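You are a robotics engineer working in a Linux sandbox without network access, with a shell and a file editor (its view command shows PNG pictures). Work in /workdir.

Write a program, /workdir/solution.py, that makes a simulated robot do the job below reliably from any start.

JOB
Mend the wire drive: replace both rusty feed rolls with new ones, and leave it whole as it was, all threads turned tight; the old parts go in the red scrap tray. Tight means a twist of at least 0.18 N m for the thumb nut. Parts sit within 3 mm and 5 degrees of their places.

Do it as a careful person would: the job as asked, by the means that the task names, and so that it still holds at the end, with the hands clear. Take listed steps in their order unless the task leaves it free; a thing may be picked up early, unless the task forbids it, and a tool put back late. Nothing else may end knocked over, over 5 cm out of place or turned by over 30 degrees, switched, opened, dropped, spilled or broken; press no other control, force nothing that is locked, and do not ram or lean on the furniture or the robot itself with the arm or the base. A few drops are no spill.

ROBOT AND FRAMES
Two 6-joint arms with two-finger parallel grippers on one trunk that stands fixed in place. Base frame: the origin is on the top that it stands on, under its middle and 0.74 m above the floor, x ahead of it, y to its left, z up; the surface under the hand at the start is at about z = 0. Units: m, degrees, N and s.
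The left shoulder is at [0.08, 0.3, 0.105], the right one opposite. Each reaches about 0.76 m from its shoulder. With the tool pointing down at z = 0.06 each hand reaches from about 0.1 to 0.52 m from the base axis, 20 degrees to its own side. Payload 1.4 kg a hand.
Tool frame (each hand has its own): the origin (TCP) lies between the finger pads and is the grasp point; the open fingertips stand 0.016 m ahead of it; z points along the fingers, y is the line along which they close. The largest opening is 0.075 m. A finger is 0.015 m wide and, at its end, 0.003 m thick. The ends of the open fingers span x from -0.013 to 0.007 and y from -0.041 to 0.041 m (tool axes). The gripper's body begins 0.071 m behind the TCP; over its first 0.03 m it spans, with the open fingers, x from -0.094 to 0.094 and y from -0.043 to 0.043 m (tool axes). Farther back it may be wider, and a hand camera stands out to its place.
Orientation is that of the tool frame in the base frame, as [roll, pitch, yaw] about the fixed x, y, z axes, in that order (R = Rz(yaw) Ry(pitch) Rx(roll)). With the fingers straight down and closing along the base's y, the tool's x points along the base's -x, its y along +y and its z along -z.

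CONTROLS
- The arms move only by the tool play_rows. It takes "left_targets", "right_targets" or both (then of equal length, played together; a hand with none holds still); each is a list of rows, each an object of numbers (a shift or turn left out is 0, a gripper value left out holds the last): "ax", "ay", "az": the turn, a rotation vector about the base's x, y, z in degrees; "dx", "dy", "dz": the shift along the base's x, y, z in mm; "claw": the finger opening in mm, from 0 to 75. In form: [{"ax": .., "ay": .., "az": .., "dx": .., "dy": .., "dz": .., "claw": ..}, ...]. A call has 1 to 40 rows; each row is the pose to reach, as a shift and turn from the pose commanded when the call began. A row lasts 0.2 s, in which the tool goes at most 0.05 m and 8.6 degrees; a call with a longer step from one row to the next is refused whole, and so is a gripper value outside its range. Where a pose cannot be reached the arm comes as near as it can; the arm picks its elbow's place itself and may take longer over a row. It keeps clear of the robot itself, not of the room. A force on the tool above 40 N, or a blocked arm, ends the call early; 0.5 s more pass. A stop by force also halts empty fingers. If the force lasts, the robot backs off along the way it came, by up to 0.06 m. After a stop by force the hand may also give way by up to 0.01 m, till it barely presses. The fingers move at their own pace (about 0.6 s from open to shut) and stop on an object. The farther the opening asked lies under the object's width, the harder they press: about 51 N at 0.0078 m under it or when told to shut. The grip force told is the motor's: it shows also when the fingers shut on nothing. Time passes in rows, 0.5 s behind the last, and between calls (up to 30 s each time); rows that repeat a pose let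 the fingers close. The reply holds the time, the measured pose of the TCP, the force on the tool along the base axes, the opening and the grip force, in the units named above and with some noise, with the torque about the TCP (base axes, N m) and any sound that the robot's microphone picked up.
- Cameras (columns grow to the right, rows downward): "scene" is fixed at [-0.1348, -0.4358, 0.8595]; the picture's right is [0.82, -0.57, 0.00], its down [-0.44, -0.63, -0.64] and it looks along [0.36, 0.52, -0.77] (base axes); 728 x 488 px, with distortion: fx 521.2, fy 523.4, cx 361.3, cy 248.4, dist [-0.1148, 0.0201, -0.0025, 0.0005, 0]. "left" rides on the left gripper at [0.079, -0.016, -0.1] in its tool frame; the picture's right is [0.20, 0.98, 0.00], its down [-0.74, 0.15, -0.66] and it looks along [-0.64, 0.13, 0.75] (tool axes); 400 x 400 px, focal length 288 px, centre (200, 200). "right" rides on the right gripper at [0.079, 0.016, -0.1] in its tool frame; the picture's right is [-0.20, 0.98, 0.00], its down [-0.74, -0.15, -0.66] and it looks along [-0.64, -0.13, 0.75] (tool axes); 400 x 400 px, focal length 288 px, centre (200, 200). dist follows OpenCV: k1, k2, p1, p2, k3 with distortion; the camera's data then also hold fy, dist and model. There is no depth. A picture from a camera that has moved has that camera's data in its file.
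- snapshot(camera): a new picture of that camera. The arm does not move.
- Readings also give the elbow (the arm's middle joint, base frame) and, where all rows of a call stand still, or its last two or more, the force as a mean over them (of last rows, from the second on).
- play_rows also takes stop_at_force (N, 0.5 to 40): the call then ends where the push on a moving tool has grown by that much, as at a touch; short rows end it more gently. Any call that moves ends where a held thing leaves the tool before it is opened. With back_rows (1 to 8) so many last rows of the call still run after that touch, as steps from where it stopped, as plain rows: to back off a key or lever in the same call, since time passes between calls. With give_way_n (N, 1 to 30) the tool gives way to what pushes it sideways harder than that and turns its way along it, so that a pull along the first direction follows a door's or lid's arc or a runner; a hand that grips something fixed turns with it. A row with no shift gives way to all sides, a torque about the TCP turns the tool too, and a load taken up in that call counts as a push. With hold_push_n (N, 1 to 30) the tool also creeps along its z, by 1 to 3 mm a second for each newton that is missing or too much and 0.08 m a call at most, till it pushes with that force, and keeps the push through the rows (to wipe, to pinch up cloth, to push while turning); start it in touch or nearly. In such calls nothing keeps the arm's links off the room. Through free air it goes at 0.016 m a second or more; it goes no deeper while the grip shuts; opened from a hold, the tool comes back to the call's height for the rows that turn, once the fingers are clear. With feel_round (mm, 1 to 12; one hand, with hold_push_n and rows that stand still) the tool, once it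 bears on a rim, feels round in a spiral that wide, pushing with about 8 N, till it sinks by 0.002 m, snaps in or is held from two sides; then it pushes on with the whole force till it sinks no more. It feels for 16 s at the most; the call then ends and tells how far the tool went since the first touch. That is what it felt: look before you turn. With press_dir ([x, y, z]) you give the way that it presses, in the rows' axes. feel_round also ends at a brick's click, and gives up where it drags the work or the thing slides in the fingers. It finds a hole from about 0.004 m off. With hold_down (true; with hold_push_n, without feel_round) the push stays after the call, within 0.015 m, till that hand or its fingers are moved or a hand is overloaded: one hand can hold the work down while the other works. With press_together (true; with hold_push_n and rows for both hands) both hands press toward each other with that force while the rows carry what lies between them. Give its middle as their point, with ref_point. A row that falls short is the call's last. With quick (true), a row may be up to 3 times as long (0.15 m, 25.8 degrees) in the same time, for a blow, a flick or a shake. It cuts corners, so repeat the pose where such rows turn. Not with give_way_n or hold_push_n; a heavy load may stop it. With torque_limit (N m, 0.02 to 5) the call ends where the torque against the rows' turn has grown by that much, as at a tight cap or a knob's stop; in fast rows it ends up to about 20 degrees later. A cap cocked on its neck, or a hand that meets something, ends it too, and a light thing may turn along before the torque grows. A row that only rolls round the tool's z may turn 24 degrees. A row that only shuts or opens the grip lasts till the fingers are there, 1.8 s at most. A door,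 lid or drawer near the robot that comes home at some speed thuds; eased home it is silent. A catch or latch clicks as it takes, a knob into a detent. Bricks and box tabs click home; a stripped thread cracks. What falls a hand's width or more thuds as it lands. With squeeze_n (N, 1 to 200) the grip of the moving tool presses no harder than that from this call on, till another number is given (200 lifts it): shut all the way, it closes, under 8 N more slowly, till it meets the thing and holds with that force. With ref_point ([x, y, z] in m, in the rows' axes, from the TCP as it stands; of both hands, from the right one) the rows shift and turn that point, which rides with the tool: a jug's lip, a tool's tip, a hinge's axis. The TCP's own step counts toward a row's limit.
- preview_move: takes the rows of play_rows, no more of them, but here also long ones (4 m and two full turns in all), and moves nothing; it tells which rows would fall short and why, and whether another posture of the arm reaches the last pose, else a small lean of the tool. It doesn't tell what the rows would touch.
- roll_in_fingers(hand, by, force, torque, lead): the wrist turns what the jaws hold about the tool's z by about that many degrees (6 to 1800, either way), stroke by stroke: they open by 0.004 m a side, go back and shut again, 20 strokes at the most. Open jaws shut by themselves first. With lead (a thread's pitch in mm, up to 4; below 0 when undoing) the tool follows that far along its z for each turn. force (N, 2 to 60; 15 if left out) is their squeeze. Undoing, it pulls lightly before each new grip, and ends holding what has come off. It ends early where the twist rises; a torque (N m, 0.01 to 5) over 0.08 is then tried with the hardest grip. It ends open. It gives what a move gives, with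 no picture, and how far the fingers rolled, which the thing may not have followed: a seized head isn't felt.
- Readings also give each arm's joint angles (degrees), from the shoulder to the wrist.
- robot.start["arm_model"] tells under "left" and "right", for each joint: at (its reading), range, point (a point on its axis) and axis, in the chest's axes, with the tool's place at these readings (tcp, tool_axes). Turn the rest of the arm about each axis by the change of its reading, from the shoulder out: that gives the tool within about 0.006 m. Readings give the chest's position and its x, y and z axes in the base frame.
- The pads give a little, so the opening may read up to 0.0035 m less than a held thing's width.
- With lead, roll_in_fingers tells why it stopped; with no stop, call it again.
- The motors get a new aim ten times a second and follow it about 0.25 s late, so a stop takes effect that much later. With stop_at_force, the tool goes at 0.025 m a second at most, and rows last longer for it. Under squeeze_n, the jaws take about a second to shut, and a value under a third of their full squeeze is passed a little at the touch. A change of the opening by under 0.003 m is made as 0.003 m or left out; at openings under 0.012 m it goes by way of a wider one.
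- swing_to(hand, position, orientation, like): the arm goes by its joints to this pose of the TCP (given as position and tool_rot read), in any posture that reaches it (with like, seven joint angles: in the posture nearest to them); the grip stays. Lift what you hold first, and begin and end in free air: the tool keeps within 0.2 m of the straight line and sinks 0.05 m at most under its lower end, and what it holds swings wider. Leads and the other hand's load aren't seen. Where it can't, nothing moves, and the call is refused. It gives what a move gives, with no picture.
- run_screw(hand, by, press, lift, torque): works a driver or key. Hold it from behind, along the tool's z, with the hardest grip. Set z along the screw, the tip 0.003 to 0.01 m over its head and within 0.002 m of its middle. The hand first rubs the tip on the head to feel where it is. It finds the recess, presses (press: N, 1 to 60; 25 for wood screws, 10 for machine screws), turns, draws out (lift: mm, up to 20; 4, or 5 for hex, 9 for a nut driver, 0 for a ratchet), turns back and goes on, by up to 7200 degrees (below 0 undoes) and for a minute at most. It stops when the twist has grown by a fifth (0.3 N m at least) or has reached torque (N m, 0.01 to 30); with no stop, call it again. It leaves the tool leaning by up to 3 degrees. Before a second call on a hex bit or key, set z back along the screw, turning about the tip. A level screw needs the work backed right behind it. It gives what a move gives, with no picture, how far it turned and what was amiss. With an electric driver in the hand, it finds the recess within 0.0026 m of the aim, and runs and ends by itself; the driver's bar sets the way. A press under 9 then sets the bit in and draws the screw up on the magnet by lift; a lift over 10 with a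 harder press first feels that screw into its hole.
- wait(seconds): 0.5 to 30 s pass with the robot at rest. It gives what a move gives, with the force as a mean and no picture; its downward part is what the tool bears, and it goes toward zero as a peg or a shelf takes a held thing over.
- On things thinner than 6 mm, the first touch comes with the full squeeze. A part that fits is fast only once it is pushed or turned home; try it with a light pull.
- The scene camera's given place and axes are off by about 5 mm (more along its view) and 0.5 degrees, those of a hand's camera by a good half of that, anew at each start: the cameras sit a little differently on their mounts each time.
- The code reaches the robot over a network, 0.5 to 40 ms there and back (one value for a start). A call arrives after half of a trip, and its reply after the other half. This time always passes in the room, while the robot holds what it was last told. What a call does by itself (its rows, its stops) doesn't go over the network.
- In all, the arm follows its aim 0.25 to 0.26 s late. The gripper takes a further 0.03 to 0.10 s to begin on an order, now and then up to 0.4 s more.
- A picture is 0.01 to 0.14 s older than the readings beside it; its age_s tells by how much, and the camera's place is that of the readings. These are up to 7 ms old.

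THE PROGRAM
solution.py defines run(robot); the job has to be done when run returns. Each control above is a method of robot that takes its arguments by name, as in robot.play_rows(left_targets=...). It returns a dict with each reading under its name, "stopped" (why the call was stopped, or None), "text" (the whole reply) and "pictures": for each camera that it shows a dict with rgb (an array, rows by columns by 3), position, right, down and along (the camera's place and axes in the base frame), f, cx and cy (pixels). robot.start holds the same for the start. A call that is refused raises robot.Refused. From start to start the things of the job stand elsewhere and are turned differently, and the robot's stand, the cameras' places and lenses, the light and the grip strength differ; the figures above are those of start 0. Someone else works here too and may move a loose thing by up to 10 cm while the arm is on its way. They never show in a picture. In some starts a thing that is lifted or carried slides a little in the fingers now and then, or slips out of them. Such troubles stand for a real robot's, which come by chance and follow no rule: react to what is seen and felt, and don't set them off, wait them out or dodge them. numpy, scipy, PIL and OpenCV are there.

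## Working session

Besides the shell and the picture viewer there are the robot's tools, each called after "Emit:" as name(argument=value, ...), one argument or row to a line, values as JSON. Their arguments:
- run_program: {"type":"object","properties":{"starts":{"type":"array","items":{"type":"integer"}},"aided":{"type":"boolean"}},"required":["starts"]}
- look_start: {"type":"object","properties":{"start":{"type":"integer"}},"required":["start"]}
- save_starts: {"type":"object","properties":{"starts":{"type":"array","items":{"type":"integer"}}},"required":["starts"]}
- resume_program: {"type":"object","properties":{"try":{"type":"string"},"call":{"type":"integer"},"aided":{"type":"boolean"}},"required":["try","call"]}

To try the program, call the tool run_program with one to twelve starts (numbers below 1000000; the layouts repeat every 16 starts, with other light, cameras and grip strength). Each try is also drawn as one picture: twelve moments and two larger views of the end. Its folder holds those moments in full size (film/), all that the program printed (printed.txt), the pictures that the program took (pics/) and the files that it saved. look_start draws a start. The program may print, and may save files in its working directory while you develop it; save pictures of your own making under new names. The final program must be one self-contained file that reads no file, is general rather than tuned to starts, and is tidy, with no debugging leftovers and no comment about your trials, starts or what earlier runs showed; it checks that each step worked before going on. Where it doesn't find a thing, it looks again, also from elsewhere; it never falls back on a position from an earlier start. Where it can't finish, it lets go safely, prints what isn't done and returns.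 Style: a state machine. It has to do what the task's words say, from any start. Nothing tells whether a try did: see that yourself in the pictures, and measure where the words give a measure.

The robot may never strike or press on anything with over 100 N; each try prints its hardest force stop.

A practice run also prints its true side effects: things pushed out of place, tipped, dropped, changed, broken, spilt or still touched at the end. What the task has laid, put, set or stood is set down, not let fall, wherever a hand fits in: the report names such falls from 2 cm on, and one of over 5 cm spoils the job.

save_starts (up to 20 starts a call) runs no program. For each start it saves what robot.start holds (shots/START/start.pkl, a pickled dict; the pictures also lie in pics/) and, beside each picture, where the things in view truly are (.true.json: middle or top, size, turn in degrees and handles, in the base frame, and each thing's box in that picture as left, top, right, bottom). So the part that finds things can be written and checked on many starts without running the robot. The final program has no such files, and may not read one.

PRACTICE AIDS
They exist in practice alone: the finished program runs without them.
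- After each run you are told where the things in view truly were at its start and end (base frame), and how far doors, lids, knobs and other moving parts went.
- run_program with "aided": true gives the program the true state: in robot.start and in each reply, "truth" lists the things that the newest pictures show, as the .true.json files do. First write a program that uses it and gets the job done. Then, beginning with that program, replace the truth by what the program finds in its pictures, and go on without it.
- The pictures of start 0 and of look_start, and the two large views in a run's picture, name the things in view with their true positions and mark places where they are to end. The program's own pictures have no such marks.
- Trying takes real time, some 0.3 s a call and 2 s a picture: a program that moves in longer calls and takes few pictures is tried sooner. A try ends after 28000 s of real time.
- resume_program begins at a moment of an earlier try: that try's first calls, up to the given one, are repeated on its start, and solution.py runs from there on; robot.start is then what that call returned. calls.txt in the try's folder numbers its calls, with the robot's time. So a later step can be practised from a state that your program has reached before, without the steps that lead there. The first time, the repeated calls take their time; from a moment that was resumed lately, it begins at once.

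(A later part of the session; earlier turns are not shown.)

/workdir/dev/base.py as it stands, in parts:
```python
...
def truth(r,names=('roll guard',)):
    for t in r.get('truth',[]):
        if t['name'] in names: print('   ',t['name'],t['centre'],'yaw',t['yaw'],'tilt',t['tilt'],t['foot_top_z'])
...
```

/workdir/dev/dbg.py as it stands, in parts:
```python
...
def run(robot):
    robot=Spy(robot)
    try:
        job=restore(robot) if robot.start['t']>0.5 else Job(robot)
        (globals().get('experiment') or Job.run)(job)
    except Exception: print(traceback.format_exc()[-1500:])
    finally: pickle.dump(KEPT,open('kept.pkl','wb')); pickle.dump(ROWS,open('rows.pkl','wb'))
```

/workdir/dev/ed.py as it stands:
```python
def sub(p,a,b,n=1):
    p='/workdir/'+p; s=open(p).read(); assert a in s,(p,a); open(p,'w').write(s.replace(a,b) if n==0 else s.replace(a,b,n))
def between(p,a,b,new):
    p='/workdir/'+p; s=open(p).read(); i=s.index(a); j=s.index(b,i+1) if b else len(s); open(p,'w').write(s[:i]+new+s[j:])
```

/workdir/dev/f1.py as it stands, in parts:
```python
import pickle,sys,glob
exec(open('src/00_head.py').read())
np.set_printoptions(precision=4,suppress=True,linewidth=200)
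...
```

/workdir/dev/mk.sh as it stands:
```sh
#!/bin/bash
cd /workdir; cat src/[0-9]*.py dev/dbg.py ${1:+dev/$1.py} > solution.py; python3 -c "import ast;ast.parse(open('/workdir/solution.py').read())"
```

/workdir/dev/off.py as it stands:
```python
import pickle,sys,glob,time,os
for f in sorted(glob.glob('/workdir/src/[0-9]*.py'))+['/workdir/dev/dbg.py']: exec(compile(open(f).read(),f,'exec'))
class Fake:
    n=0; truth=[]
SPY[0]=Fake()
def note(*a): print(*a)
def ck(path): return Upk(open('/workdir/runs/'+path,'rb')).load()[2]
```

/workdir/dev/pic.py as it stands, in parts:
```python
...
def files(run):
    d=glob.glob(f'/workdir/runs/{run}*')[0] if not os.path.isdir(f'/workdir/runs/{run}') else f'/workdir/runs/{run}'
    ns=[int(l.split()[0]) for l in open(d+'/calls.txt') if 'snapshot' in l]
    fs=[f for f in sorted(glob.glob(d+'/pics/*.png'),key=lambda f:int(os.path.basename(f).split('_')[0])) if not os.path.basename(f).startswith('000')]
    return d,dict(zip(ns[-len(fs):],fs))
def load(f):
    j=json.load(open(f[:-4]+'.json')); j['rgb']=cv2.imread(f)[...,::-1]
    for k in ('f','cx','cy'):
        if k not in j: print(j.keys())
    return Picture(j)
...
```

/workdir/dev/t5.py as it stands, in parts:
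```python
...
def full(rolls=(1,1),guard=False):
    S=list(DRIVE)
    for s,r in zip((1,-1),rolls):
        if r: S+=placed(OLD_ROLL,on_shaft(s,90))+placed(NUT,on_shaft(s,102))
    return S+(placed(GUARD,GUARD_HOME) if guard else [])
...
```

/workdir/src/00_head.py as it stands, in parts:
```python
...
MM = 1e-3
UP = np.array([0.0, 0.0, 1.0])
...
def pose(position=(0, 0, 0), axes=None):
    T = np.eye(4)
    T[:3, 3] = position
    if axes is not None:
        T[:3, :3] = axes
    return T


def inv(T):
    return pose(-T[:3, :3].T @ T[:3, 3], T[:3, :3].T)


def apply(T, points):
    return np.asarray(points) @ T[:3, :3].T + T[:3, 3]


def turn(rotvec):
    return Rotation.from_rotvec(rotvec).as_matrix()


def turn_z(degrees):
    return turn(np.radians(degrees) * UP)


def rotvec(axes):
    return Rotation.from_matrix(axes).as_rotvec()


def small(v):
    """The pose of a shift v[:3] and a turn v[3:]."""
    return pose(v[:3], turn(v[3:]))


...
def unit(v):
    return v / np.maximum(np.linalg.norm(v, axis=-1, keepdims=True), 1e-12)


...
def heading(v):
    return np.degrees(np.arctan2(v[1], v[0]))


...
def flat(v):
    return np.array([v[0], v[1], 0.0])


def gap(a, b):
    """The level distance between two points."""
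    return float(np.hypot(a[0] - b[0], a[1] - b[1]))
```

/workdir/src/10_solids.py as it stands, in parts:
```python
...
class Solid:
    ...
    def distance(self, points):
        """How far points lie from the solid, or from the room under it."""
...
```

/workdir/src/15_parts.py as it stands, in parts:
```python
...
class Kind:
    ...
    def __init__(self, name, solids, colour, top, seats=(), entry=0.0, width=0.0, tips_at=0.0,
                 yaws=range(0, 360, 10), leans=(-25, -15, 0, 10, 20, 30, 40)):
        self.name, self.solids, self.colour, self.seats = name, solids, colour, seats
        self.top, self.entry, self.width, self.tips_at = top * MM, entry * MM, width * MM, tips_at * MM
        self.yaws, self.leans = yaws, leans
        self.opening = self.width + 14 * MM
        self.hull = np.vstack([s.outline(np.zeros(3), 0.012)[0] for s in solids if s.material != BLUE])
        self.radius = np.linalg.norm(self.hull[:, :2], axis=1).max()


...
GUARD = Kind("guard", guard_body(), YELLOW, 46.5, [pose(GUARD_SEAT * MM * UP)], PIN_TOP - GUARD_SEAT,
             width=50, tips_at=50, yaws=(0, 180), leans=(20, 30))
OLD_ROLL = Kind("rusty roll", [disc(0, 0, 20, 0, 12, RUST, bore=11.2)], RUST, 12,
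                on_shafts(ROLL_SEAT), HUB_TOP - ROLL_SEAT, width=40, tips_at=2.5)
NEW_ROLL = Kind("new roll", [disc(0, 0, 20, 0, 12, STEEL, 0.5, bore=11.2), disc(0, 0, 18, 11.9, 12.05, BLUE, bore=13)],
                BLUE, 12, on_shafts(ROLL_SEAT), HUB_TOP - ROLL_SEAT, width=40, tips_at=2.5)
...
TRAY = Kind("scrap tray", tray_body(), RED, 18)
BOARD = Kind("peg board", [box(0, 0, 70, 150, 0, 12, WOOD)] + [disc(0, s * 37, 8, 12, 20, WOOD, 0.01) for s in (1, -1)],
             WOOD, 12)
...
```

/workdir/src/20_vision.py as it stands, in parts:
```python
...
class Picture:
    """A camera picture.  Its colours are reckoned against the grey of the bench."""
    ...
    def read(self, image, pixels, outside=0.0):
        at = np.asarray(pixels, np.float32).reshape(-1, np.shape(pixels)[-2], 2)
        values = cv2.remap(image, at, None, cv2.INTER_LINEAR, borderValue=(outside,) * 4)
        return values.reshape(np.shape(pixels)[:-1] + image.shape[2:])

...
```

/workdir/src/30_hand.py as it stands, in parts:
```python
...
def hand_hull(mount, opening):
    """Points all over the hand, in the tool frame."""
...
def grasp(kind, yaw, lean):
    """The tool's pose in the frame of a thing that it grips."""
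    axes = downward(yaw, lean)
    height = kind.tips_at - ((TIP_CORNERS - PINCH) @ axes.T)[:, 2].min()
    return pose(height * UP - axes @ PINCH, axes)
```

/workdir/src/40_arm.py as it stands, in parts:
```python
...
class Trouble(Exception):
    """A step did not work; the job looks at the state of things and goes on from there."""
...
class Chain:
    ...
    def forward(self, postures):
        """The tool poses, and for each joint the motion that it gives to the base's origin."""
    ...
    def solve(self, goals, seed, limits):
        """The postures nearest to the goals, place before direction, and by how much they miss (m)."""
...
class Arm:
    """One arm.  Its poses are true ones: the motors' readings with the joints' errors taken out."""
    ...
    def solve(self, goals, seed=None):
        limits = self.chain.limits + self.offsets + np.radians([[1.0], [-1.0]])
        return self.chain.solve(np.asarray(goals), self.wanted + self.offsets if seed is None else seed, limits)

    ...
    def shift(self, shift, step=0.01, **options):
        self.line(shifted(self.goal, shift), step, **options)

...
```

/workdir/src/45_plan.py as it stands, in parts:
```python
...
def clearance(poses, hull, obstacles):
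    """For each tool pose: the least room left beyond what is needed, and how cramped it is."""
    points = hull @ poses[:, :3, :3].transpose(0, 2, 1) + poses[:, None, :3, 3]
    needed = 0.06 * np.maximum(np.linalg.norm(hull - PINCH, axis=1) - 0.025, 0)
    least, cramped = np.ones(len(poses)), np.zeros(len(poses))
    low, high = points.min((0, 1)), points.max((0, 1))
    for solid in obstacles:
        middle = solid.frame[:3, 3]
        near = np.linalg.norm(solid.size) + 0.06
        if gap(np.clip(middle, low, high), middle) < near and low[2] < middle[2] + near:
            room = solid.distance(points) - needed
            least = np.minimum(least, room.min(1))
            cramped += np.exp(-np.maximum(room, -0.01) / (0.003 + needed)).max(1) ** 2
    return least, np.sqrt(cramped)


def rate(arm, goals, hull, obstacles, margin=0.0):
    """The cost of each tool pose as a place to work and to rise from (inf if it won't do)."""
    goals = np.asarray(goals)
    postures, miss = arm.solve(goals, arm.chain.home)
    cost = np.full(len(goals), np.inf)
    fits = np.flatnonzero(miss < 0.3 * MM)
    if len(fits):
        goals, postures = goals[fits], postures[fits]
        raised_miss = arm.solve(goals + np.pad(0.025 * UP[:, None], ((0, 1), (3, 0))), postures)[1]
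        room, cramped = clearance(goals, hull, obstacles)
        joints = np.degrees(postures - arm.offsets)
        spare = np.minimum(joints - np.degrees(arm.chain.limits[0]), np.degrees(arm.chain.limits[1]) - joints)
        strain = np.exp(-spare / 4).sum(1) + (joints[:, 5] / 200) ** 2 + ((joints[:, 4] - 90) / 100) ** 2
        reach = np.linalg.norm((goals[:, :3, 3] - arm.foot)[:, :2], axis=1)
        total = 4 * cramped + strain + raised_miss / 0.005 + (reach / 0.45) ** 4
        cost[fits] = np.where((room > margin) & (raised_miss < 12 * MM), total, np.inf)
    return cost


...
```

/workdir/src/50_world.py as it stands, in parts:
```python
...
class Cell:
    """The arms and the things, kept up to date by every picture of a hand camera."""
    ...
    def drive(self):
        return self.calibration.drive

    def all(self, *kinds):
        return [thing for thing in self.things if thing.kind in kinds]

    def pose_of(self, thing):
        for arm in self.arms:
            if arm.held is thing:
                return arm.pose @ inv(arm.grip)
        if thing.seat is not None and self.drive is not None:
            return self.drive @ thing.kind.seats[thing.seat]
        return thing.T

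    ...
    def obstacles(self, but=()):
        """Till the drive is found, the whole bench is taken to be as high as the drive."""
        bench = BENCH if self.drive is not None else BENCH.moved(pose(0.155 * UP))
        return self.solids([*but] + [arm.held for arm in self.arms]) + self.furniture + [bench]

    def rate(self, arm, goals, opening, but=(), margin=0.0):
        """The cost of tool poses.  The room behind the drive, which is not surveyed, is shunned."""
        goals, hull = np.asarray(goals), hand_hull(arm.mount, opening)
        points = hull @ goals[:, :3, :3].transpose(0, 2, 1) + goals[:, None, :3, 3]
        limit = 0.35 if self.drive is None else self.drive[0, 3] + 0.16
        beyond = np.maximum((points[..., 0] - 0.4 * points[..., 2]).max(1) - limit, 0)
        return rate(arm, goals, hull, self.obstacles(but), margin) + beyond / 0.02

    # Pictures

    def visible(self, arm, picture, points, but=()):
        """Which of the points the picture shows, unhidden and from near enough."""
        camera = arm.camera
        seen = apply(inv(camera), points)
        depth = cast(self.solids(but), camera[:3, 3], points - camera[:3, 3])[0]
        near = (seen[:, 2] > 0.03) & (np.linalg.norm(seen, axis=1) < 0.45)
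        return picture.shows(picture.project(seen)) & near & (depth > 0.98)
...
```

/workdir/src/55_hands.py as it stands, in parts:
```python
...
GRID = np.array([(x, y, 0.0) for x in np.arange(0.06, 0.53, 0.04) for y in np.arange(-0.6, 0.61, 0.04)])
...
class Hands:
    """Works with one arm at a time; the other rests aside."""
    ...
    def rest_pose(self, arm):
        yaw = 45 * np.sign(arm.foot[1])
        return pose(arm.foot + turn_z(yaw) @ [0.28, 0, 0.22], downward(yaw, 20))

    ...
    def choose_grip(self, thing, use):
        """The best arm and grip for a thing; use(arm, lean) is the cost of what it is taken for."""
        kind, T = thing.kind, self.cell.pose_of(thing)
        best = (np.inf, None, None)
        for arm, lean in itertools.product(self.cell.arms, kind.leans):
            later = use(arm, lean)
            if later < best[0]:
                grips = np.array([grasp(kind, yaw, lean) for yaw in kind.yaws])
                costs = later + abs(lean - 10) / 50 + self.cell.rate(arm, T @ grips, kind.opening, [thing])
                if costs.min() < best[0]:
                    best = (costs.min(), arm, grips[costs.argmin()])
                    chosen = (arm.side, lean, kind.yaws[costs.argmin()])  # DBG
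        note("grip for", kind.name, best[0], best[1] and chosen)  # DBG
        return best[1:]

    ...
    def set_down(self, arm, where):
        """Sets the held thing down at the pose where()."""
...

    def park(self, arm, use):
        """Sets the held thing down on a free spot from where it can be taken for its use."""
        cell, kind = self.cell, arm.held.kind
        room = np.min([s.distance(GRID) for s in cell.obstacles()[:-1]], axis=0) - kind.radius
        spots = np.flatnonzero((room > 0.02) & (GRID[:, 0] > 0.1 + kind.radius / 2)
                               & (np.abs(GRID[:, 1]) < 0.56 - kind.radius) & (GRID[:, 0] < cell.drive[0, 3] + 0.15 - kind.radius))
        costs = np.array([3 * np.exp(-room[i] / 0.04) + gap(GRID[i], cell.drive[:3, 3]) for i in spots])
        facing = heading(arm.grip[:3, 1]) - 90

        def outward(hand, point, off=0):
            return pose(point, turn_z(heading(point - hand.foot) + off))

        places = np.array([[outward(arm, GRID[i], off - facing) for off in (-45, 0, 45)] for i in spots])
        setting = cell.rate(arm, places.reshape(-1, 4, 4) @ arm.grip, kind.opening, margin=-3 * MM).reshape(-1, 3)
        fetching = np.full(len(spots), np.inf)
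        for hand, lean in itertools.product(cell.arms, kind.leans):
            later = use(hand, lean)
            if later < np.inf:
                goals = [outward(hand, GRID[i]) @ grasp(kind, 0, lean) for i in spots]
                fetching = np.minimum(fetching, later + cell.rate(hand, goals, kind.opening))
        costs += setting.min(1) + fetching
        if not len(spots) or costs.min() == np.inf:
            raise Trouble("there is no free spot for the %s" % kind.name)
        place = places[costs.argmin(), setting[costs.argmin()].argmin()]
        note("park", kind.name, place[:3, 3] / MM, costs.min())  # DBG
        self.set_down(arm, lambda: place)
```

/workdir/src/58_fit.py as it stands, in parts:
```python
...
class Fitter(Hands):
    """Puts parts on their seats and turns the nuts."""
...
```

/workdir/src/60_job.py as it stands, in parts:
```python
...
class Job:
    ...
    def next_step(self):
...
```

```bash
cd /workdir && python3 - <<'EOF'
exec(open('/workdir/dev/ed.py').read())
between('src/50_world.py','    def rate(','    # Pictures','''    def behind(self, points):
        """How far points reach into the room behind the drive, which is not surveyed and so is shunned."""
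        x, y, z = np.moveaxis(points - (self.drive[:3, 3] if self.drive is not None else [0.2, 0, 0]), -1, 0)
        return np.maximum(np.minimum(x - 0.4 * z - 0.16, 0.38 - np.abs(y)).max(-1), 0)

    def rate(self, arm, goals, opening, but=(), margin=0.0):
        """The cost of tool poses among all that is known."""
        goals, hull = np.asarray(goals), hand_hull(arm.mount, opening)
        return rate(arm, goals, hull, self.obstacles(but), margin) + self.behind(apply_all(goals, hull)) / 0.02

''')
sub('src/00_head.py','''def turn(rotvec):''','''def apply_all(poses, points):
    return points @ poses[:, :3, :3].transpose(0, 2, 1) + poses[:, None, :3, 3]


def turn(rotvec):''')
sub('src/45_plan.py','points = hull @ poses[:, :3, :3].transpose(0, 2, 1) + poses[:, None, :3, 3]','points = apply_all(poses, hull)')
between('src/55_hands.py','    def park(',None,'''    def free_places(self, arm, kind):
        """Poses on the bench where a thing would lie free, x away from the arm, and the cost of each."""
        cell = self.cell
        spots = np.vstack([GRID, GRID + [0.02, 0.02, 0]])
        places = np.array([pose(spot, turn_z(heading(spot - arm.foot) + off))
                           for spot in spots if gap(spot, arm.foot) < 0.55 for off in (-70, -35, 0, 35, 70)])
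        points = apply_all(places, kind.outline)
        room = np.min([s.distance(points).min(1) for s in cell.obstacles()[:-1]], axis=0)
        inside = np.minimum(0.6 - np.abs(points[..., 1]), np.minimum(points[..., 0] - 0.1, 0.5 - points[..., 0])).min(1)
        free = (room > 0.012) & (inside > 0) & (cell.behind(points) == 0)
        return places[free], 4 * np.exp(-room[free] / 0.035) + np.exp(-inside[free] / 0.04)

    def park(self, arm, use):
        """Sets the held thing down on a free spot from where it can be taken for its use."""
        cell, kind = self.cell, arm.held.kind
        places, costs = self.free_places(arm, kind)
        facing = pose(axes=turn_z(90 - heading(arm.grip[:3, 1])))
        costs += cell.rate(arm, places @ facing @ arm.grip, kind.opening, margin=-3 * MM)
        best = np.argsort(costs)[:150]
        places, costs, fetching = places[best], costs[best], np.full(len(best), np.inf)
        for hand, lean in itertools.product(cell.arms, kind.leans):
            later = use(hand, lean)
            if later < np.inf:
                turns = [0 if hand is arm or kind is GUARD else heading(T[:3, 3] - hand.foot) - heading(T[:3, 0])
                         for T in places]
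                goals = [T @ grasp(kind, yaw, lean) for T, yaw in zip(places, turns)]
                fetching = np.minimum(fetching, later + cell.rate(hand, goals, kind.opening))
        costs += fetching
        if costs.min(initial=np.inf) == np.inf:
            raise Trouble("there is no free spot for the %s" % kind.name)
        place = places[costs.argmin()] @ facing
        note("park", kind.name, place[:3, 3] / MM, heading(place[:3, 0]), costs.min())  # DBG
        self.set_down(arm, lambda: place)


''')
sub('src/15_parts.py','''        self.radius =''','''        top = self.hull[self.hull[:, 2] > self.top - 0.5 * MM]
        self.outline = np.vstack([top[::2] * [1, 1, 0], top[::4] * [0.5, 0.5, 0], np.zeros(3)])
        self.radius =''')
EOF
cat > dev/dry.py <<'EOF'
"""Dry run of the planning over the layouts with a perfect robot and perfect sight."""
exec(open('/workdir/dev/off.py').read())
import json
def things(l):
    out={}
    for s in range(l,56,16):
      for f in glob.glob(f'/workdir/shots/{s}/pics/*.true.json'):
        for t in [t for t in json.load(open(f))['things'] if 'centre' in t]: out[(t['name'],tuple(np.round(t['centre'],2)))]=t
    return list(out.values())
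class Rb: start=pickle.load(open('/workdir/shots/0/start.pkl','rb'))
OUT=[]
def note(*a):
    if a[0] in ('park','grip for','stroke','relay'): OUT.append(' '.join(('%.1f'%x if isinstance(x,float) else str(x)) for x in a))
def checkpoint(job): pass
ROWS=[0]
def play(self,postures,claw=None,**k):
    self.wanted=self.joints=np.asarray(postures)[-1]-self.offsets; self.aim=self.reading=self.chain.forward(self.joints[None])[0][0]; ROWS[0]+=len(postures)+2.5
    if claw is not None: self.width=claw
Arm.play=play
def look(self,arm):
    arm.sees_drive=True
    for t in self.things: t.in_view=True
Cell.look=look
def close_on(self,arm,thing): arm.width=thing.kind.width
Hands.close_on=close_on
def lower(self,arm,depth,*a,**k):
    T=self.cell.pose_of(arm.held); z=min([s[2,3] for s in arm.held.kind.seats]) if T[2,3]>0.07 else 0.004*(gap(T[:3,3],self.cell.all(TRAY)[0].T[:3,3])<0.05)
    arm.shift((z-T[2,3])*UP); return True
Hands.lower=lower
Fitter.comes_off=lambda self,arm: True
def world(l,rng=None):
    T=things(l); job=Job(Rb); cell=job.cell
    g=lambda n:[t for t in T if t['name']==n]
    cell.calibration.drive=pose(flat(g('roll guard')[0]['centre']))
    for k,n in ((TRAY,'red scrap tray'),(BOARD,'peg board')): t=g(n)[0]; cell.all(k)[0].T=pose(flat(t['centre']),turn_z(t['yaw']+90))
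    B=cell.all(BOARD)[0].T
    for th,t in zip(cell.all(NEW_ROLL),g('new feed roll')):
        R=np.eye(3)
        if t['tilt']>5:
            p=apply(inv(B),t['centre']); d=np.array([np.sign(p[0]),0,0]) if abs(p[0])-0.035>abs(p[1])-0.075 else np.array([0,np.sign(p[1]),0]); R=turn(np.cross(UP,B[:3,:3]@d)*np.radians(t['tilt']))
        th.T=pose(np.array(t['centre'])-R@[0,0,0.006],R)
    for a in cell.arms:
        if rng: a.offsets=np.radians(rng.normal(size=6)*[2,2,2,3,2.5,2.5])
        a.play([a.solve([job.hands.rest_pose(a)],a.chain.home)[0][0]])
    job.state=job.next_step(); return job
EOF
cat > dev/t16.py <<'EOF'
exec(open('/workdir/dev/dry.py').read())
for l in range(16):
    job=world(l); OUT.clear(); t=time.time()
    try: job.run()
    except Trouble as e: OUT.append(str(e))
    print(l,job.cell.drive[:2,3]*1e3,'%.0fs'%(time.time()-t),job.state.name,' | '.join(OUT).replace('grip for ','').replace('rusty roll','old').replace('thumb ','').replace("'",""))
EOF
python3 dev/t16.py
```

```text
0 [238.   0.] 11s NUT_ON guard 1.7 (right, 20, 0) | park guard [ 240. -500.    0.] -83.0 1.5 | stroke left -154.0 200.0 | park nut [200. 500.   0.] -151.0 3.0 | stroke right -46.0 200.0 | park nut [ 360. -380.    0.] -3.9 3.7 | old 3.5 (left, 10, 280) | old 3.8 (left, 10, 290) | new roll 4.0 (right, 10, 0) | new roll 4.9 (right, 40, 20) | todo
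1 [288. -50.] 12s NUT_ON guard 1.5 (right, 20, 0) | park guard [ 160. -500.    0.] 6.6 2.4 | stroke right -50.8 200.0 | park nut [ 180. -200.    0.] 160.5 3.4 | stroke right -58.4 200.0 | park nut [ 160. -100.    0.] 156.8 3.5 | old 4.0 (left, 10, 280) | old 4.7 (left, 20, 290) | new roll 4.5 (right, 30, 350) | new roll 3.4 (right, 10, 320) | todo
2 [188.  50.] 5s NUT_OFF guard 1.7 (left, 20, 0) | park guard [240. 540.   0.] 88.1 2.3 | stroke left -156.4 200.0 | park nut [160. 220.   0.] -172.3 4.1 | stroke left -163.0 200.0 | no free way for the left hand
3 [288.   0.] 12s NUT_ON guard 1.8 (right, 20, 0) | park guard [ 240. -500.    0.] -83.0 1.6 | stroke left -147.6 200.0 | park nut [200. 460.   0.] -163.7 2.9 | stroke right -52.5 200.0 | park nut [ 200. -380.    0.] 92.7 3.6 | old 3.8 (left, 10, 280) | old 4.1 (left, 10, 290) | new roll 4.6 (right, 20, 0) | new roll 4.1 (right, 30, 30) | todo
4 [238.  50.] 13s NUT_ON guard 1.3 (left, 20, 0) | park guard [200. 540.   0.] 94.7 2.1 | stroke left -148.2 200.0 | park nut [180. 400.   0.] 117.9 3.5 | stroke left -155.6 200.0 | park nut [200. 220.   0.] -164.2 3.6 | old 3.4 (left, 10, 280) | old 3.6 (left, 10, 290) | new roll 4.2 (left, 0, 290) | new roll 6.1 (right, -15, 170) | todo
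5 [ 288. -100.] 12s NUT_ON guard 1.2 (right, 20, 0) | park guard [ 220. -520.    0.] -89.0 1.6 | stroke right -56.4 200.0 | park nut [ 220. -280.    0.] 28.4 3.2 | stroke right -65.7 200.0 | park nut [ 160. -100.    0.] 164.0 3.5 | old 4.4 (left, 10, 280) | old 5.1 (left, 20, 290) | new roll 3.3 (right, 10, 330) | new roll 5.7 (right, 40, 0) | todo
6 [ 288. -100.] 12s NUT_ON guard 1.2 (right, 20, 0) | park guard [ 200. -540.    0.] -94.7 2.3 | stroke right -56.4 200.0 | park nut [ 180. -400.    0.] 86.5 3.5 | stroke right -65.7 200.0 | park nut [ 200. -260.    0.] 11.5 3.6 | old 4.4 (left, 10, 280) | old 5.1 (left, 20, 290) | new roll 4.2 (right, 30, 0) | new roll 8.1 (right, 0, 290) | todo
7 [288. 100.] 11s NUT_ON guard 1.2 (left, 20, 0) | park guard [200. 460.   0.] -21.2 2.1 | stroke left -134.4 200.0 | park nut [220. 280.   0.] 162.2 3.3 | stroke left -143.7 200.0 | park nut [160. 100.   0.] 45.3 3.5 | old 3.6 (left, 10, 280) | old 3.8 (left, 10, 290) | new roll 3.8 (left, 0, 270) | new roll 4.0 (left, 10, 260) | todo
8 [188.   0.] 11s NUT_ON guard 2.0 (right, 20, 0) | park guard [ 260. -480.    0.] -77.0 1.7 | stroke left -161.7 200.0 | park nut [200. 500.   0.] -143.4 3.0 | stroke right -38.4 200.0 | park nut [ 300. -280.    0.] 113.1 3.8 | old 3.4 (left, 10, 280) | old 3.6 (left, 10, 290) | new roll 4.5 (right, 30, 120) | new roll 3.6 (right, 20, 40) | todo
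9 [288. -50.] 12s NUT_ON guard 1.5 (right, 20, 0) | park guard [ 260. -480.    0.] -77.0 1.2 | stroke right -50.8 200.0 | park nut [ 280. -340.    0.] 40.4 3.2 | stroke right -58.4 200.0 | park nut [160. -60.   0.] 160.7 3.6 | old 4.0 (left, 10, 280) | old 4.7 (left, 20, 290) | new roll 3.6 (right, 10, 10) | new roll 3.5 (right, 10, 300) | todo
10 [ 288. -100.] 13s NUT_ON guard 1.2 (right, 20, 0) | park guard [ 200. -540.    0.] -94.7 2.3 | stroke right -56.4 200.0 | park nut [ 180. -400.    0.] 86.5 3.5 | stroke right -65.7 200.0 | park nut [160. -60.   0.] 168.0 3.6 | old 4.4 (left, 10, 280) | old 5.1 (left, 20, 290) | new roll 3.6 (right, 10, 150) | new roll 4.1 (right, 20, 0) | todo
11 [188. 100.] 12s NUT_ON guard 1.1 (left, 20, 0) | park guard [260. 560.   0.] 87.4 3.1 | stroke left -149.2 200.0 | park nut [140. 440.   0.] -80.6 4.0 | stroke left -158.3 200.0 | park nut [260. 280.   0.] 152.5 4.4 | old 3.2 (left, 10, 270) | old 3.3 (left, 10, 290) | new roll 3.7 (left, 10, 270) | new roll 10.0 (right, -15, 310) | todo
12 [ 288. -100.] 13s NUT_ON guard 1.2 (right, 20, 0) | park guard [ 200. -540.    0.] -94.7 2.3 | stroke right -56.4 200.0 | park nut [ 180. -400.    0.] 86.5 3.5 | stroke right -65.7 200.0 | park nut [ 160. -100.    0.] 164.0 3.5 | old 4.4 (left, 10, 280) | old 5.1 (left, 20, 290) | new roll 3.3 (right, 10, 320) | new roll 4.2 (right, -15, 290) | todo
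13 [ 288. -100.] 13s NUT_ON guard 1.2 (right, 20, 0) | park guard [ 220. -520.    0.] -89.0 1.6 | stroke right -56.4 200.0 | park nut [ 180. -400.    0.] 86.5 3.5 | stroke right -65.7 200.0 | park nut [ 160. -100.    0.] 164.0 3.5 | old 4.4 (left, 10, 280) | old 5.1 (left, 20, 290) | new roll 3.5 (right, 10, 340) | new roll 3.5 (right, 10, 350) | todo
14 [288.   0.] 14s NUT_ON guard 1.8 (right, 20, 0) | park guard [ 240. -500.    0.] -83.0 1.6 | stroke left -147.6 200.0 | park nut [200. 460.   0.] -163.7 2.9 | stroke right -52.5 200.0 | park nut [ 160. -180.    0.] 32.6 3.4 | old 3.8 (left, 10, 280) | old 4.1 (left, 10, 290) | new roll 4.0 (right, 10, 150) | new roll 4.8 (right, -15, 300) | todo
15 [288.   0.] 12s NUT_ON guard 1.8 (right, 20, 0) | park guard [ 240. -500.    0.] -83.0 1.6 | stroke left -147.6 200.0 | park nut [200. 460.   0.] -163.7 2.9 | stroke right -52.5 200.0 | park nut [ 200. -380.    0.] 92.7 3.6 | old 3.8 (left, 10, 280) | old 4.1 (left, 10, 290) | new roll 4.3 (right, 20, 0) | new roll 3.4 (right, 10, 30) | todo
```

```bash
cd /workdir && dev/mk.sh x2
```

```text
(no output)
```

Emit:
run_program(
  starts=[0,3],
  aided=true,
)

```text
start 0: the program ran to its end; ended at 533 s after 286 calls; force stops 0; side effects: none; picture: runs/018_start0/film.png
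truly, at the start (base frame, m): new feed roll middle [0.147, -0.223, 0.006], turned -41.0 degrees; new feed roll middle [0.163, -0.049, 0.006], turned 6.0 degrees; roll guard middle [0.238, 0.0, 0.111], turned -90.0 degrees; scrap top [0.32, 0.3, 0.004], turned -90.0 degrees; red scrap tray middle [0.32, 0.3, 0.015], turned -90.0 degrees; peg board middle [0.25, -0.27, 0.01], turned -90.0 degrees; leaflet middle [0.625, 0.11, 0.133], turned -100.0 degrees
truly, at the end (base frame, m): new feed roll middle [0.147, -0.223, 0.006], turned -41.0 degrees; new feed roll middle [0.163, -0.049, 0.006], turned 6.0 degrees; thumb nut middle [0.191, 0.498, 0.009], turned -86.0 degrees; thumb nut middle [0.378, -0.376, 0.009], turned 60.0 degrees; roll guard middle [0.259, -0.502, 0.033], turned -173.0 degrees; rusty feed roll middle [0.321, 0.331, 0.01], turned -11.0 degrees; rusty feed roll middle [0.317, 0.27, 0.01], turned 30.0 degrees; scrap top [0.32, 0.3, 0.004], turned -90.0 degrees; red scrap tray middle [0.32, 0.3, 0.015], turned -90.0 degrees; peg board middle [0.25, -0.27, 0.01], turned -90.0 degrees; leaflet middle [0.625, 0.11, 0.133], turned -100.0 degrees
Traceback (most recent call last):
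  File "solution.py", line 1736, in run
    (globals().get('experiment') or Job.run)(job)
    ~~~~~~~~~~~~~~~~~~~~~~~~~~~~~~~~~~~~~~~~^^^^^
  File "solution.py", line 1577, in run
    self.state = getattr(self, self.state.name.lower())()
                 ~~~~~~~~~~~~~~~~~~~~~~~~~~~~~~~~~~~~~~^^
  File "solution.py", line 1653, in roll_on
    arm = hands.take(self.loose(NEW_ROLL)[0], hands.seating(NEW_ROLL, seat))
  File "solution.py", line 1384, in take
    raise Trouble("no hand can get at the %s" % thing.kind.name)
<run_path>.Trouble: no hand can get at the new roll

start 3: the program ran to its end; ended at 531 s after 299 calls; force stops 0; side effects: none; picture: runs/018_start3/film.png
truly, at the start (base frame, m): new feed roll middle [0.427, -0.239, 0.006], turned 134.0 degrees; new feed roll middle [0.227, -0.132, 0.006], turned -162.0 degrees; roll guard middle [0.288, 0.0, 0.111], turned -90.0 degrees; rusty feed roll middle [0.304, 0.033, 0.096], turned -90.0 degrees; rusty feed roll middle [0.304, -0.033, 0.096], turned -90.0 degrees; scrap top [0.37, 0.3, 0.004], turned -90.0 degrees; red scrap tray middle [0.37, 0.3, 0.015], turned -90.0 degrees; peg board middle [0.3, -0.27, 0.01], turned -90.0 degrees; leaflet middle [0.628, 0.013, 0.133], turned -105.0 degrees
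truly, at the end (base frame, m): new feed roll middle [0.427, -0.239, 0.006], turned 134.0 degrees; new feed roll middle [0.227, -0.132, 0.006], turned -162.0 degrees; thumb nut middle [0.208, 0.195, 0.009], turned -116.0 degrees; thumb nut middle [0.215, -0.484, 0.009], turned 65.0 degrees; roll guard middle [0.26, 0.519, 0.033], turned -3.0 degrees; rusty feed roll middle [0.371, 0.27, 0.01], turned -10.0 degrees; rusty feed roll middle [0.371, 0.331, 0.01], turned -70.0 degrees; scrap top [0.37, 0.3, 0.004], turned -90.0 degrees; red scrap tray middle [0.37, 0.3, 0.015], turned -90.0 degrees; peg board middle [0.3, -0.27, 0.01], turned -90.0 degrees; leaflet middle [0.628, 0.013, 0.133], turned -105.0 degrees
Traceback (most recent call last):
  File "solution.py", line 1736, in run
    (globals().get('experiment') or Job.run)(job)
    ~~~~~~~~~~~~~~~~~~~~~~~~~~~~~~~~~~~~~~~~^^^^^
  File "solution.py", line 1577, in run
    self.state = getattr(self, self.state.name.lower())()
                 ~~~~~~~~~~~~~~~~~~~~~~~~~~~~~~~~~~~~~~^^
  File "solution.py", line 1653, in roll_on
    arm = hands.take(self.loose(NEW_ROLL)[0], hands.seating(NEW_ROLL, seat))
  File "solution.py", line 1384, in take
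    raise Trouble("no hand can get at the %s" % thing.kind.name)
<run_path>.Trouble: no hand can get at the new roll
```

```bash
cd /workdir && ls -l --time-style=full-iso runs/018_start*/ck_0.pkl runs/018_start*/kept.pkl | cut -c30-; grep -h "STATE\|TXT\|pull\|stroke\|down lag\|set down\|hover" runs/018_start3/notes.txt | cut -c1-120; grep -h "locate rusty\|locate scrap" runs/018_start*/notes.txt | awk '{print $3,$5}' | tr '\n' ' '
```

```text
70 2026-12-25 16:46:43.582726265 +0000 runs/018_start0/ck_0.pkl
10 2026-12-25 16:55:48.783319178 +0000 runs/018_start0/kept.pkl
30 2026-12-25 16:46:42.896618396 +0000 runs/018_start3/ck_0.pkl
56 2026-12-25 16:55:32.943318599 +0000 runs/018_start3/kept.pkl
#0 STATE PREPARE t=0 cpu=0
#20 STATE FIND_PARTS t=57 cpu=9
#24 STATE GUARD_OFF t=68 cpu=10
#32 hover error [-1.   0.  -1.6] 0.12757556566221503
#33 down lag [ 0.7 -0.9  0.1]
#37 TXT ['heard: pop']
#49 set down at [220.1 519.8  -5.8]
#53 STATE NUT_OFF t=106 cpu=15
#53 stroke left -151.10927586724156 200.0
#64 hover error [ 0.5  1.7 -2.6] 0.39331995878124865
#68 hover error [0.5 0.4 0.9] 0.08942277526520181
#69 down lag [-0.6  0.4 -1.7]
#75 pull from z 122.4 rose 0.1 lag [-0.4  1.  -9.5] 0.027
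#82 pull from z 122.7 rose 0.1 lag [-1.4  0.2 -9.9] 0.0274
#89 pull from z 123.6 rose 0.4 lag [-1.   0.7 -9.5] 0.0274
#97 pull from z 124.9 rose 0.1 lag [-0.1  1.9 -9.1] 0.027
#107 pull from z 126.7 rose 0.2 lag [-0.6  0.6 -7.8] 0.0278
#115 pull from z 124.4 rose 0.8 lag [ -0.6   0.9 -10.2] 0.0266
#124 pull from z 127.2 rose 0.2 lag [-1.4 -0.3 -8.8] 0.0278
#132 pull from z 126.7 rose -0.1 lag [  0.1   1.8 -10.2] 0.0266
#141 pull from z 129.1 rose 8.2 lag [-0.1 -0.2 -0.3] 0.0274
#151 set down at [179.2 199.7  -0.2]
#155 STATE NUT_OFF t=286 cpu=21
#155 stroke right -52.16735381385928 200.0
#162 hover error [-0.4  0.9  1.7] 0.3482487273076086
#163 down lag [ 0.9 -0.3  1.4]
#168 pull from z 123.5 rose -0.3 lag [-0.5 -1.7 -8.4] 0.0274
#177 pull from z 124.9 rose 0.4 lag [ 0.8 -1.8 -7. ] 0.0266
#185 pull from z 126.1 rose 0.1 lag [-0.7 -1.  -6.8] 0.0278
#193 pull from z 126.4 rose 0.0 lag [-1.7 -0.5 -7.3] 0.0266
#200 pull from z 126.4 rose -0.1 lag [ 0.2 -1.1 -8.1] 0.0278
#207 pull from z 126.8 rose 0.4 lag [-0.7 -1.1 -7.9] 0.027
#216 pull from z 128.2 rose 0.2 lag [-1.4 -0.4 -7.4] 0.027
#223 pull from z 128.4 rose 0.4 lag [-0.2 -0.8 -7.7] 0.0278
#232 pull from z 128.2 rose 6.2 lag [-1.8 -1.2 -2.7] 0.027
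#243 set down at [ 221.1 -479.1    1. ]
#247 STATE SCRAP_ROLL t=462 cpu=28
#254 hover error [-0.6  0.4  0.5] 0.13889828926551573
#255 down lag [-1.   0.7 -0.1]
#269 set down at [340.3 280.2  -0.6]
#273 STATE SCRAP_ROLL t=497 cpu=33
#278 hover error [-1.8 -0.7 -0.3] 0.19668183600531192
#281 hover error [-1.2 -0.2 -0.2] 0.0975446054404567
#282 down lag [0.7 1.  0.8]
#295 set down at [338.5 339.2  -2.5]
#299 STATE ROLL_ON t=531 cpu=41
scrap 0.82 scrap 0.65 rusty 0.78 scrap 0.66 scrap 0.72 rusty 0.72 rusty 0.71 scrap 0.69 scrap 0.02 scrap 0.80 scrap 0.67 rusty 0.80 scrap 0.68 rusty 0.78 scrap 0.63 rusty 0.76 scrap 0.61 
```

```bash
cd /workdir && cat > dev/t17.py <<'EOF'
import sys; A=sys.argv[1:]; sys.argv=sys.argv[:1]
exec(open('/workdir/dev/pic.py').read().split("if __name__")[0])
from scipy.optimize import least_squares
def data(run,start,truth):
    d,fs=files(run); kept=pickle.load(open(d+'/kept.pkl','rb'))
    class Rb: pass
    Rb.start=pickle.load(open(f'/workdir/shots/{start}/start.pkl','rb')); out={}
    for side in ('left','right'):
        arm=Arm(Rb,side); M=inv(arm.reading)@Picture(Rb.start['pictures'][side]).given; obs=[]
        for k in kept:
            if k['side']!=side or k['ag']<0.66 or k['tag']=='grip': continue
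            Rd=load(fs[k['n']]).given@inv(M); Rd[:3,:3]=Rotation.from_matrix(Rd[:3,:3]).as_matrix()
            q=arm.chain.solve(Rd[None],arm.chain.home,arm.chain.limits+[[-.1],[.1]])[0][0]
            est=(k['camera']@k['T'])[:3,3]; c=min(truth[k['tag']],key=lambda p:gap(p,est)) if k['tag'] in truth else None
            if c is not None and gap(c,est)<0.06 and np.linalg.norm(k['T'][:3,3])<0.4: obs.append((q,k['mount']@k['T'],np.array(c),k['tag'],k['n']))
        out[side]=(arm,obs)
    return out
def fit(arm,obs,use):
    Q=np.array([o[0] for o in obs]); import copy
    def res(x,show=False):
        p=np.zeros(40); p[use]=x; ch=copy.copy(arm.chain); ch.points=ch.points.copy(); ch.tool=ch.tool.copy()
        up=unit(ch.points[2]-ch.points[1]); fo=unit(ch.points[3]-ch.points[2])
        ch.points[2:]+=p[12]*up; ch.tool[:3,3]+=p[12]*up; ch.points[3:]+=p[13]*fo; ch.tool[:3,3]+=p[13]*fo
        T0,tw=ch.forward(Q)
        grav=np.cross(tw[:,3:].transpose(0,2,1),T0[:,None,:3,3])[...,2]+tw[:,2]
        T=pose(arm.foot)@small(p[6:12])@pose(-arm.foot)@ch.forward(Q+p[:6]+(Q-ch.home)*p[20:26]+grav*p[26:32])[0]@small(p[14:20]); r=[]
        for Ti,(q,X,c,tag,n) in zip(T,obs):
            P=Ti@X
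            if tag=='drive': e=np.r_[(apply(P,[0,0,0.1])-c-[0,0,0.1])*1e3,rotvec(P[:3,:3])*57.3*2]
            else: e=(P[:3,3]-c)*1e3*0.7
            r.append(e)
            if show: print(n,tag,e)
        return np.concatenate(r+[x*10])
    s=least_squares(res,np.zeros(len(use))); sc=np.r_[[57.3]*6,[1e3]*3,[57.3]*3,1e3,1e3,[1e3]*3,[57.3]*3,[100]*6,[57.3]*6]
    print('  rms %.2f'%np.sqrt((s.fun**2).mean()),dict(zip(use,(s.x*sc[use]).round(1).tolist())))
TR={'018_start3':(3,{'drive':[(0.288,0,0)],'scrap tray':[(0.37,0.3,0)],'peg board':[(0.3,-0.27,0)],'new roll':[(0.427,-0.239,0),(0.227,-0.132,0)],'thumb nut':[(0.208,0.195,0),(0.215,-0.484,0)],'guard':[(0.26,0.519,0)],'rusty roll':[(0.371,0.27,0.004),(0.371,0.331,0.004)]}),
'018_start0':(0,{'drive':[(0.238,0,0)],'scrap tray':[(0.32,0.3,0)],'peg board':[(0.25,-0.27,0)],'new roll':[(0.147,-0.223,0),(0.163,-0.049,0)],'thumb nut':[(0.191,0.498,0),(0.378,-0.376,0)],'guard':[(0.259,-0.502,0)],'rusty roll':[(0.321,0.331,0.004),(0.317,0.27,0.004)]})}
J=list(range(6))
for run,(st,tr) in TR.items():
    for side,(arm,obs) in data(run,st,tr).items():
        print(run,side,len(obs))
        for use in (J,J+[6,7,8],J+[9,10],J+[12,13],J+list(range(14,19)),J+list(range(20,26)),J+[27,28,29,30],J+[6,7,8,9,10,12,13]): fit(arm,obs,use)
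EOF
python3 dev/t17.py
```

```text
018_start3 left 32
  rms 4.10 {0: -3.7, 1: 5.3, 2: -5.0, 3: 8.1, 4: -2.0, 5: -1.8}
  rms 1.48 {0: -0.3, 1: 1.7, 2: -1.2, 3: 8.0, 4: -1.3, 5: 1.2, 6: 27.7, 7: 3.1, 8: -5.7}
  rms 3.93 {0: -2.3, 1: 1.3, 2: -4.2, 3: 8.5, 4: -0.3, 5: -0.8, 9: 1.3, 10: 3.5}
  rms 3.82 {0: -3.6, 1: 5.1, 2: -6.9, 3: 9.8, 4: -1.9, 5: -1.7, 12: -11.8, 13: 4.6}
  rms 3.60 {0: -4.0, 1: 4.5, 2: -8.0, 3: 10.6, 4: -2.0, 5: -2.2, 14: 3.4, 15: -2.9, 16: 17.7, 17: 0.3, 18: 1.1}
  rms 2.04 {0: -0.2, 1: 3.8, 2: -3.7, 3: 7.0, 4: -1.4, 5: -1.9, 20: -6.2, 21: -7.8, 22: -4.3, 23: 0.1, 24: -2.3, 25: 0.5}
  rms 3.90 {0: -3.6, 1: 7.8, 2: -10.6, 3: 8.5, 4: -2.0, 5: -1.8, 27: 6.0, 28: -18.4, 29: 2.6, 30: 16.2}
  rms 1.23 {0: -0.8, 1: 0.7, 2: 0.4, 3: 6.7, 4: -2.2, 5: 0.8, 6: 29.4, 7: 3.2, 8: 2.2, 9: 0.9, 10: -0.6, 12: -5.0, 13: -0.2}
018_start3 right 11
  rms 1.61 {0: 0.9, 1: 1.1, 2: -1.1, 3: 0.7, 4: 2.2, 5: -2.4}
  rms 1.36 {0: 0.6, 1: 0.2, 2: -2.9, 3: 3.4, 4: 2.3, 5: -2.7, 6: 2.9, 7: 6.6, 8: -12.2}
  rms 1.58 {0: 0.6, 1: 1.3, 2: -1.2, 3: 0.7, 4: 1.9, 5: -2.5, 9: -0.1, 10: -0.5}
  rms 1.54 {0: 0.9, 1: 0.1, 2: 1.0, 3: -0.4, 4: 2.2, 5: -2.4, 12: 3.9, 13: 3.3}
  rms 1.24 {0: 0.8, 1: 1.1, 2: -1.4, 3: 0.8, 4: 2.2, 5: -2.5, 14: 2.6, 15: 0.8, 16: 0.5, 17: 0.4, 18: 0.1}
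  rms 1.22 {0: 1.6, 1: 0.6, 2: -1.5, 3: 0.9, 4: 2.3, 5: -2.5, 20: -1.3, 21: -5.5, 22: 0.1, 23: -2.7, 24: -1.7, 25: 0.5}
  rms 1.46 {0: 0.9, 1: 4.0, 2: -2.0, 3: 0.8, 4: 2.3, 5: -2.3, 27: 8.6, 28: -2.8, 29: 0.1, 30: 5.5}
  rms 1.24 {0: 0.3, 1: -2.1, 2: 0.6, 3: 2.1, 4: 1.6, 5: -2.9, 6: 3.8, 7: 3.5, 8: -19.0, 9: -0.7, 10: -0.5, 12: 8.7, 13: 8.1}
018_start0 left 31
  rms 1.64 {0: 1.4, 1: -0.5, 2: 0.7, 3: -1.3, 4: 1.6, 5: 0.6}
  rms 1.39 {0: 0.5, 1: 0.0, 2: -0.3, 3: -0.7, 4: 1.5, 5: -0.2, 6: -5.1, 7: -3.1, 8: -0.9}
  rms 1.44 {0: 0.2, 1: 0.4, 2: 0.8, 3: -1.6, 4: 0.1, 5: -0.3, 9: 0.1, 10: -1.7}
  rms 1.50 {0: 1.4, 1: -0.1, 2: 1.2, 3: -2.2, 4: 1.5, 5: 0.5, 12: 5.1, 13: -3.1}
  rms 1.48 {0: 1.5, 1: -0.2, 2: 1.7, 3: -2.2, 4: 1.5, 5: 0.7, 14: -1.4, 15: 1.0, 16: -6.2, 17: -0.3, 18: -0.2}
  rms 1.50 {0: 1.2, 1: -0.2, 2: 0.4, 3: -1.3, 4: 1.5, 5: 0.5, 20: 0.4, 21: 0.6, 22: -0.2, 23: -3.4, 24: -0.4, 25: -0.1}
  rms 1.59 {0: 1.4, 1: -1.3, 2: 1.2, 3: -1.4, 4: 1.6, 5: 0.6, 27: -2.3, 28: 1.7, 29: 2.0, 30: -4.5}
  rms 1.28 {0: -0.1, 1: 0.6, 2: 0.3, 3: -1.3, 4: 0.4, 5: -0.7, 6: -3.6, 7: -2.5, 8: 2.1, 9: 0.0, 10: -1.3, 12: -1.8, 13: 0.6}
018_start0 right 16
  rms 2.36 {0: -1.9, 1: 1.6, 2: -0.8, 3: 3.0, 4: -2.4, 5: 2.0}
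  rms 1.17 {0: -0.2, 1: 1.4, 2: -2.3, 3: 4.7, 4: -2.5, 5: 3.5, 6: 10.2, 7: -5.9, 8: -8.6}
  rms 2.32 {0: -1.7, 1: 0.7, 2: -0.5, 3: 3.0, 4: -2.2, 5: 2.2, 9: -0.4, 10: 0.6}
  rms 1.88 {0: -1.8, 1: 4.2, 2: -8.1, 3: 7.4, 4: -2.3, 5: 2.2, 12: -17.0, 13: -4.7}
  rms 2.01 {0: -2.3, 1: 1.6, 2: -2.2, 3: 4.5, 4: -2.7, 5: 1.3, 14: 1.0, 15: 3.6, 16: 6.4, 17: -0.1, 18: -0.1}
  rms 1.45 {0: -0.7, 1: -0.1, 2: 0.4, 3: 2.5, 4: -2.2, 5: 2.1, 20: -2.1, 21: -7.8, 22: -5.7, 23: 1.0, 24: -1.9, 25: -0.2}
  rms 2.09 {0: -1.9, 1: -3.4, 2: -2.5, 3: 2.6, 4: -2.5, 5: 2.1, 27: -14.8, 28: -7.6, 29: -10.8, 30: -9.0}
  rms 0.93 {0: -0.8, 1: 3.1, 2: -1.8, 3: 3.3, 4: -3.4, 5: 3.2, 6: 12.5, 7: -7.7, 8: -6.2, 9: 0.2, 10: -1.6, 12: 4.4, 13: -4.4}
```

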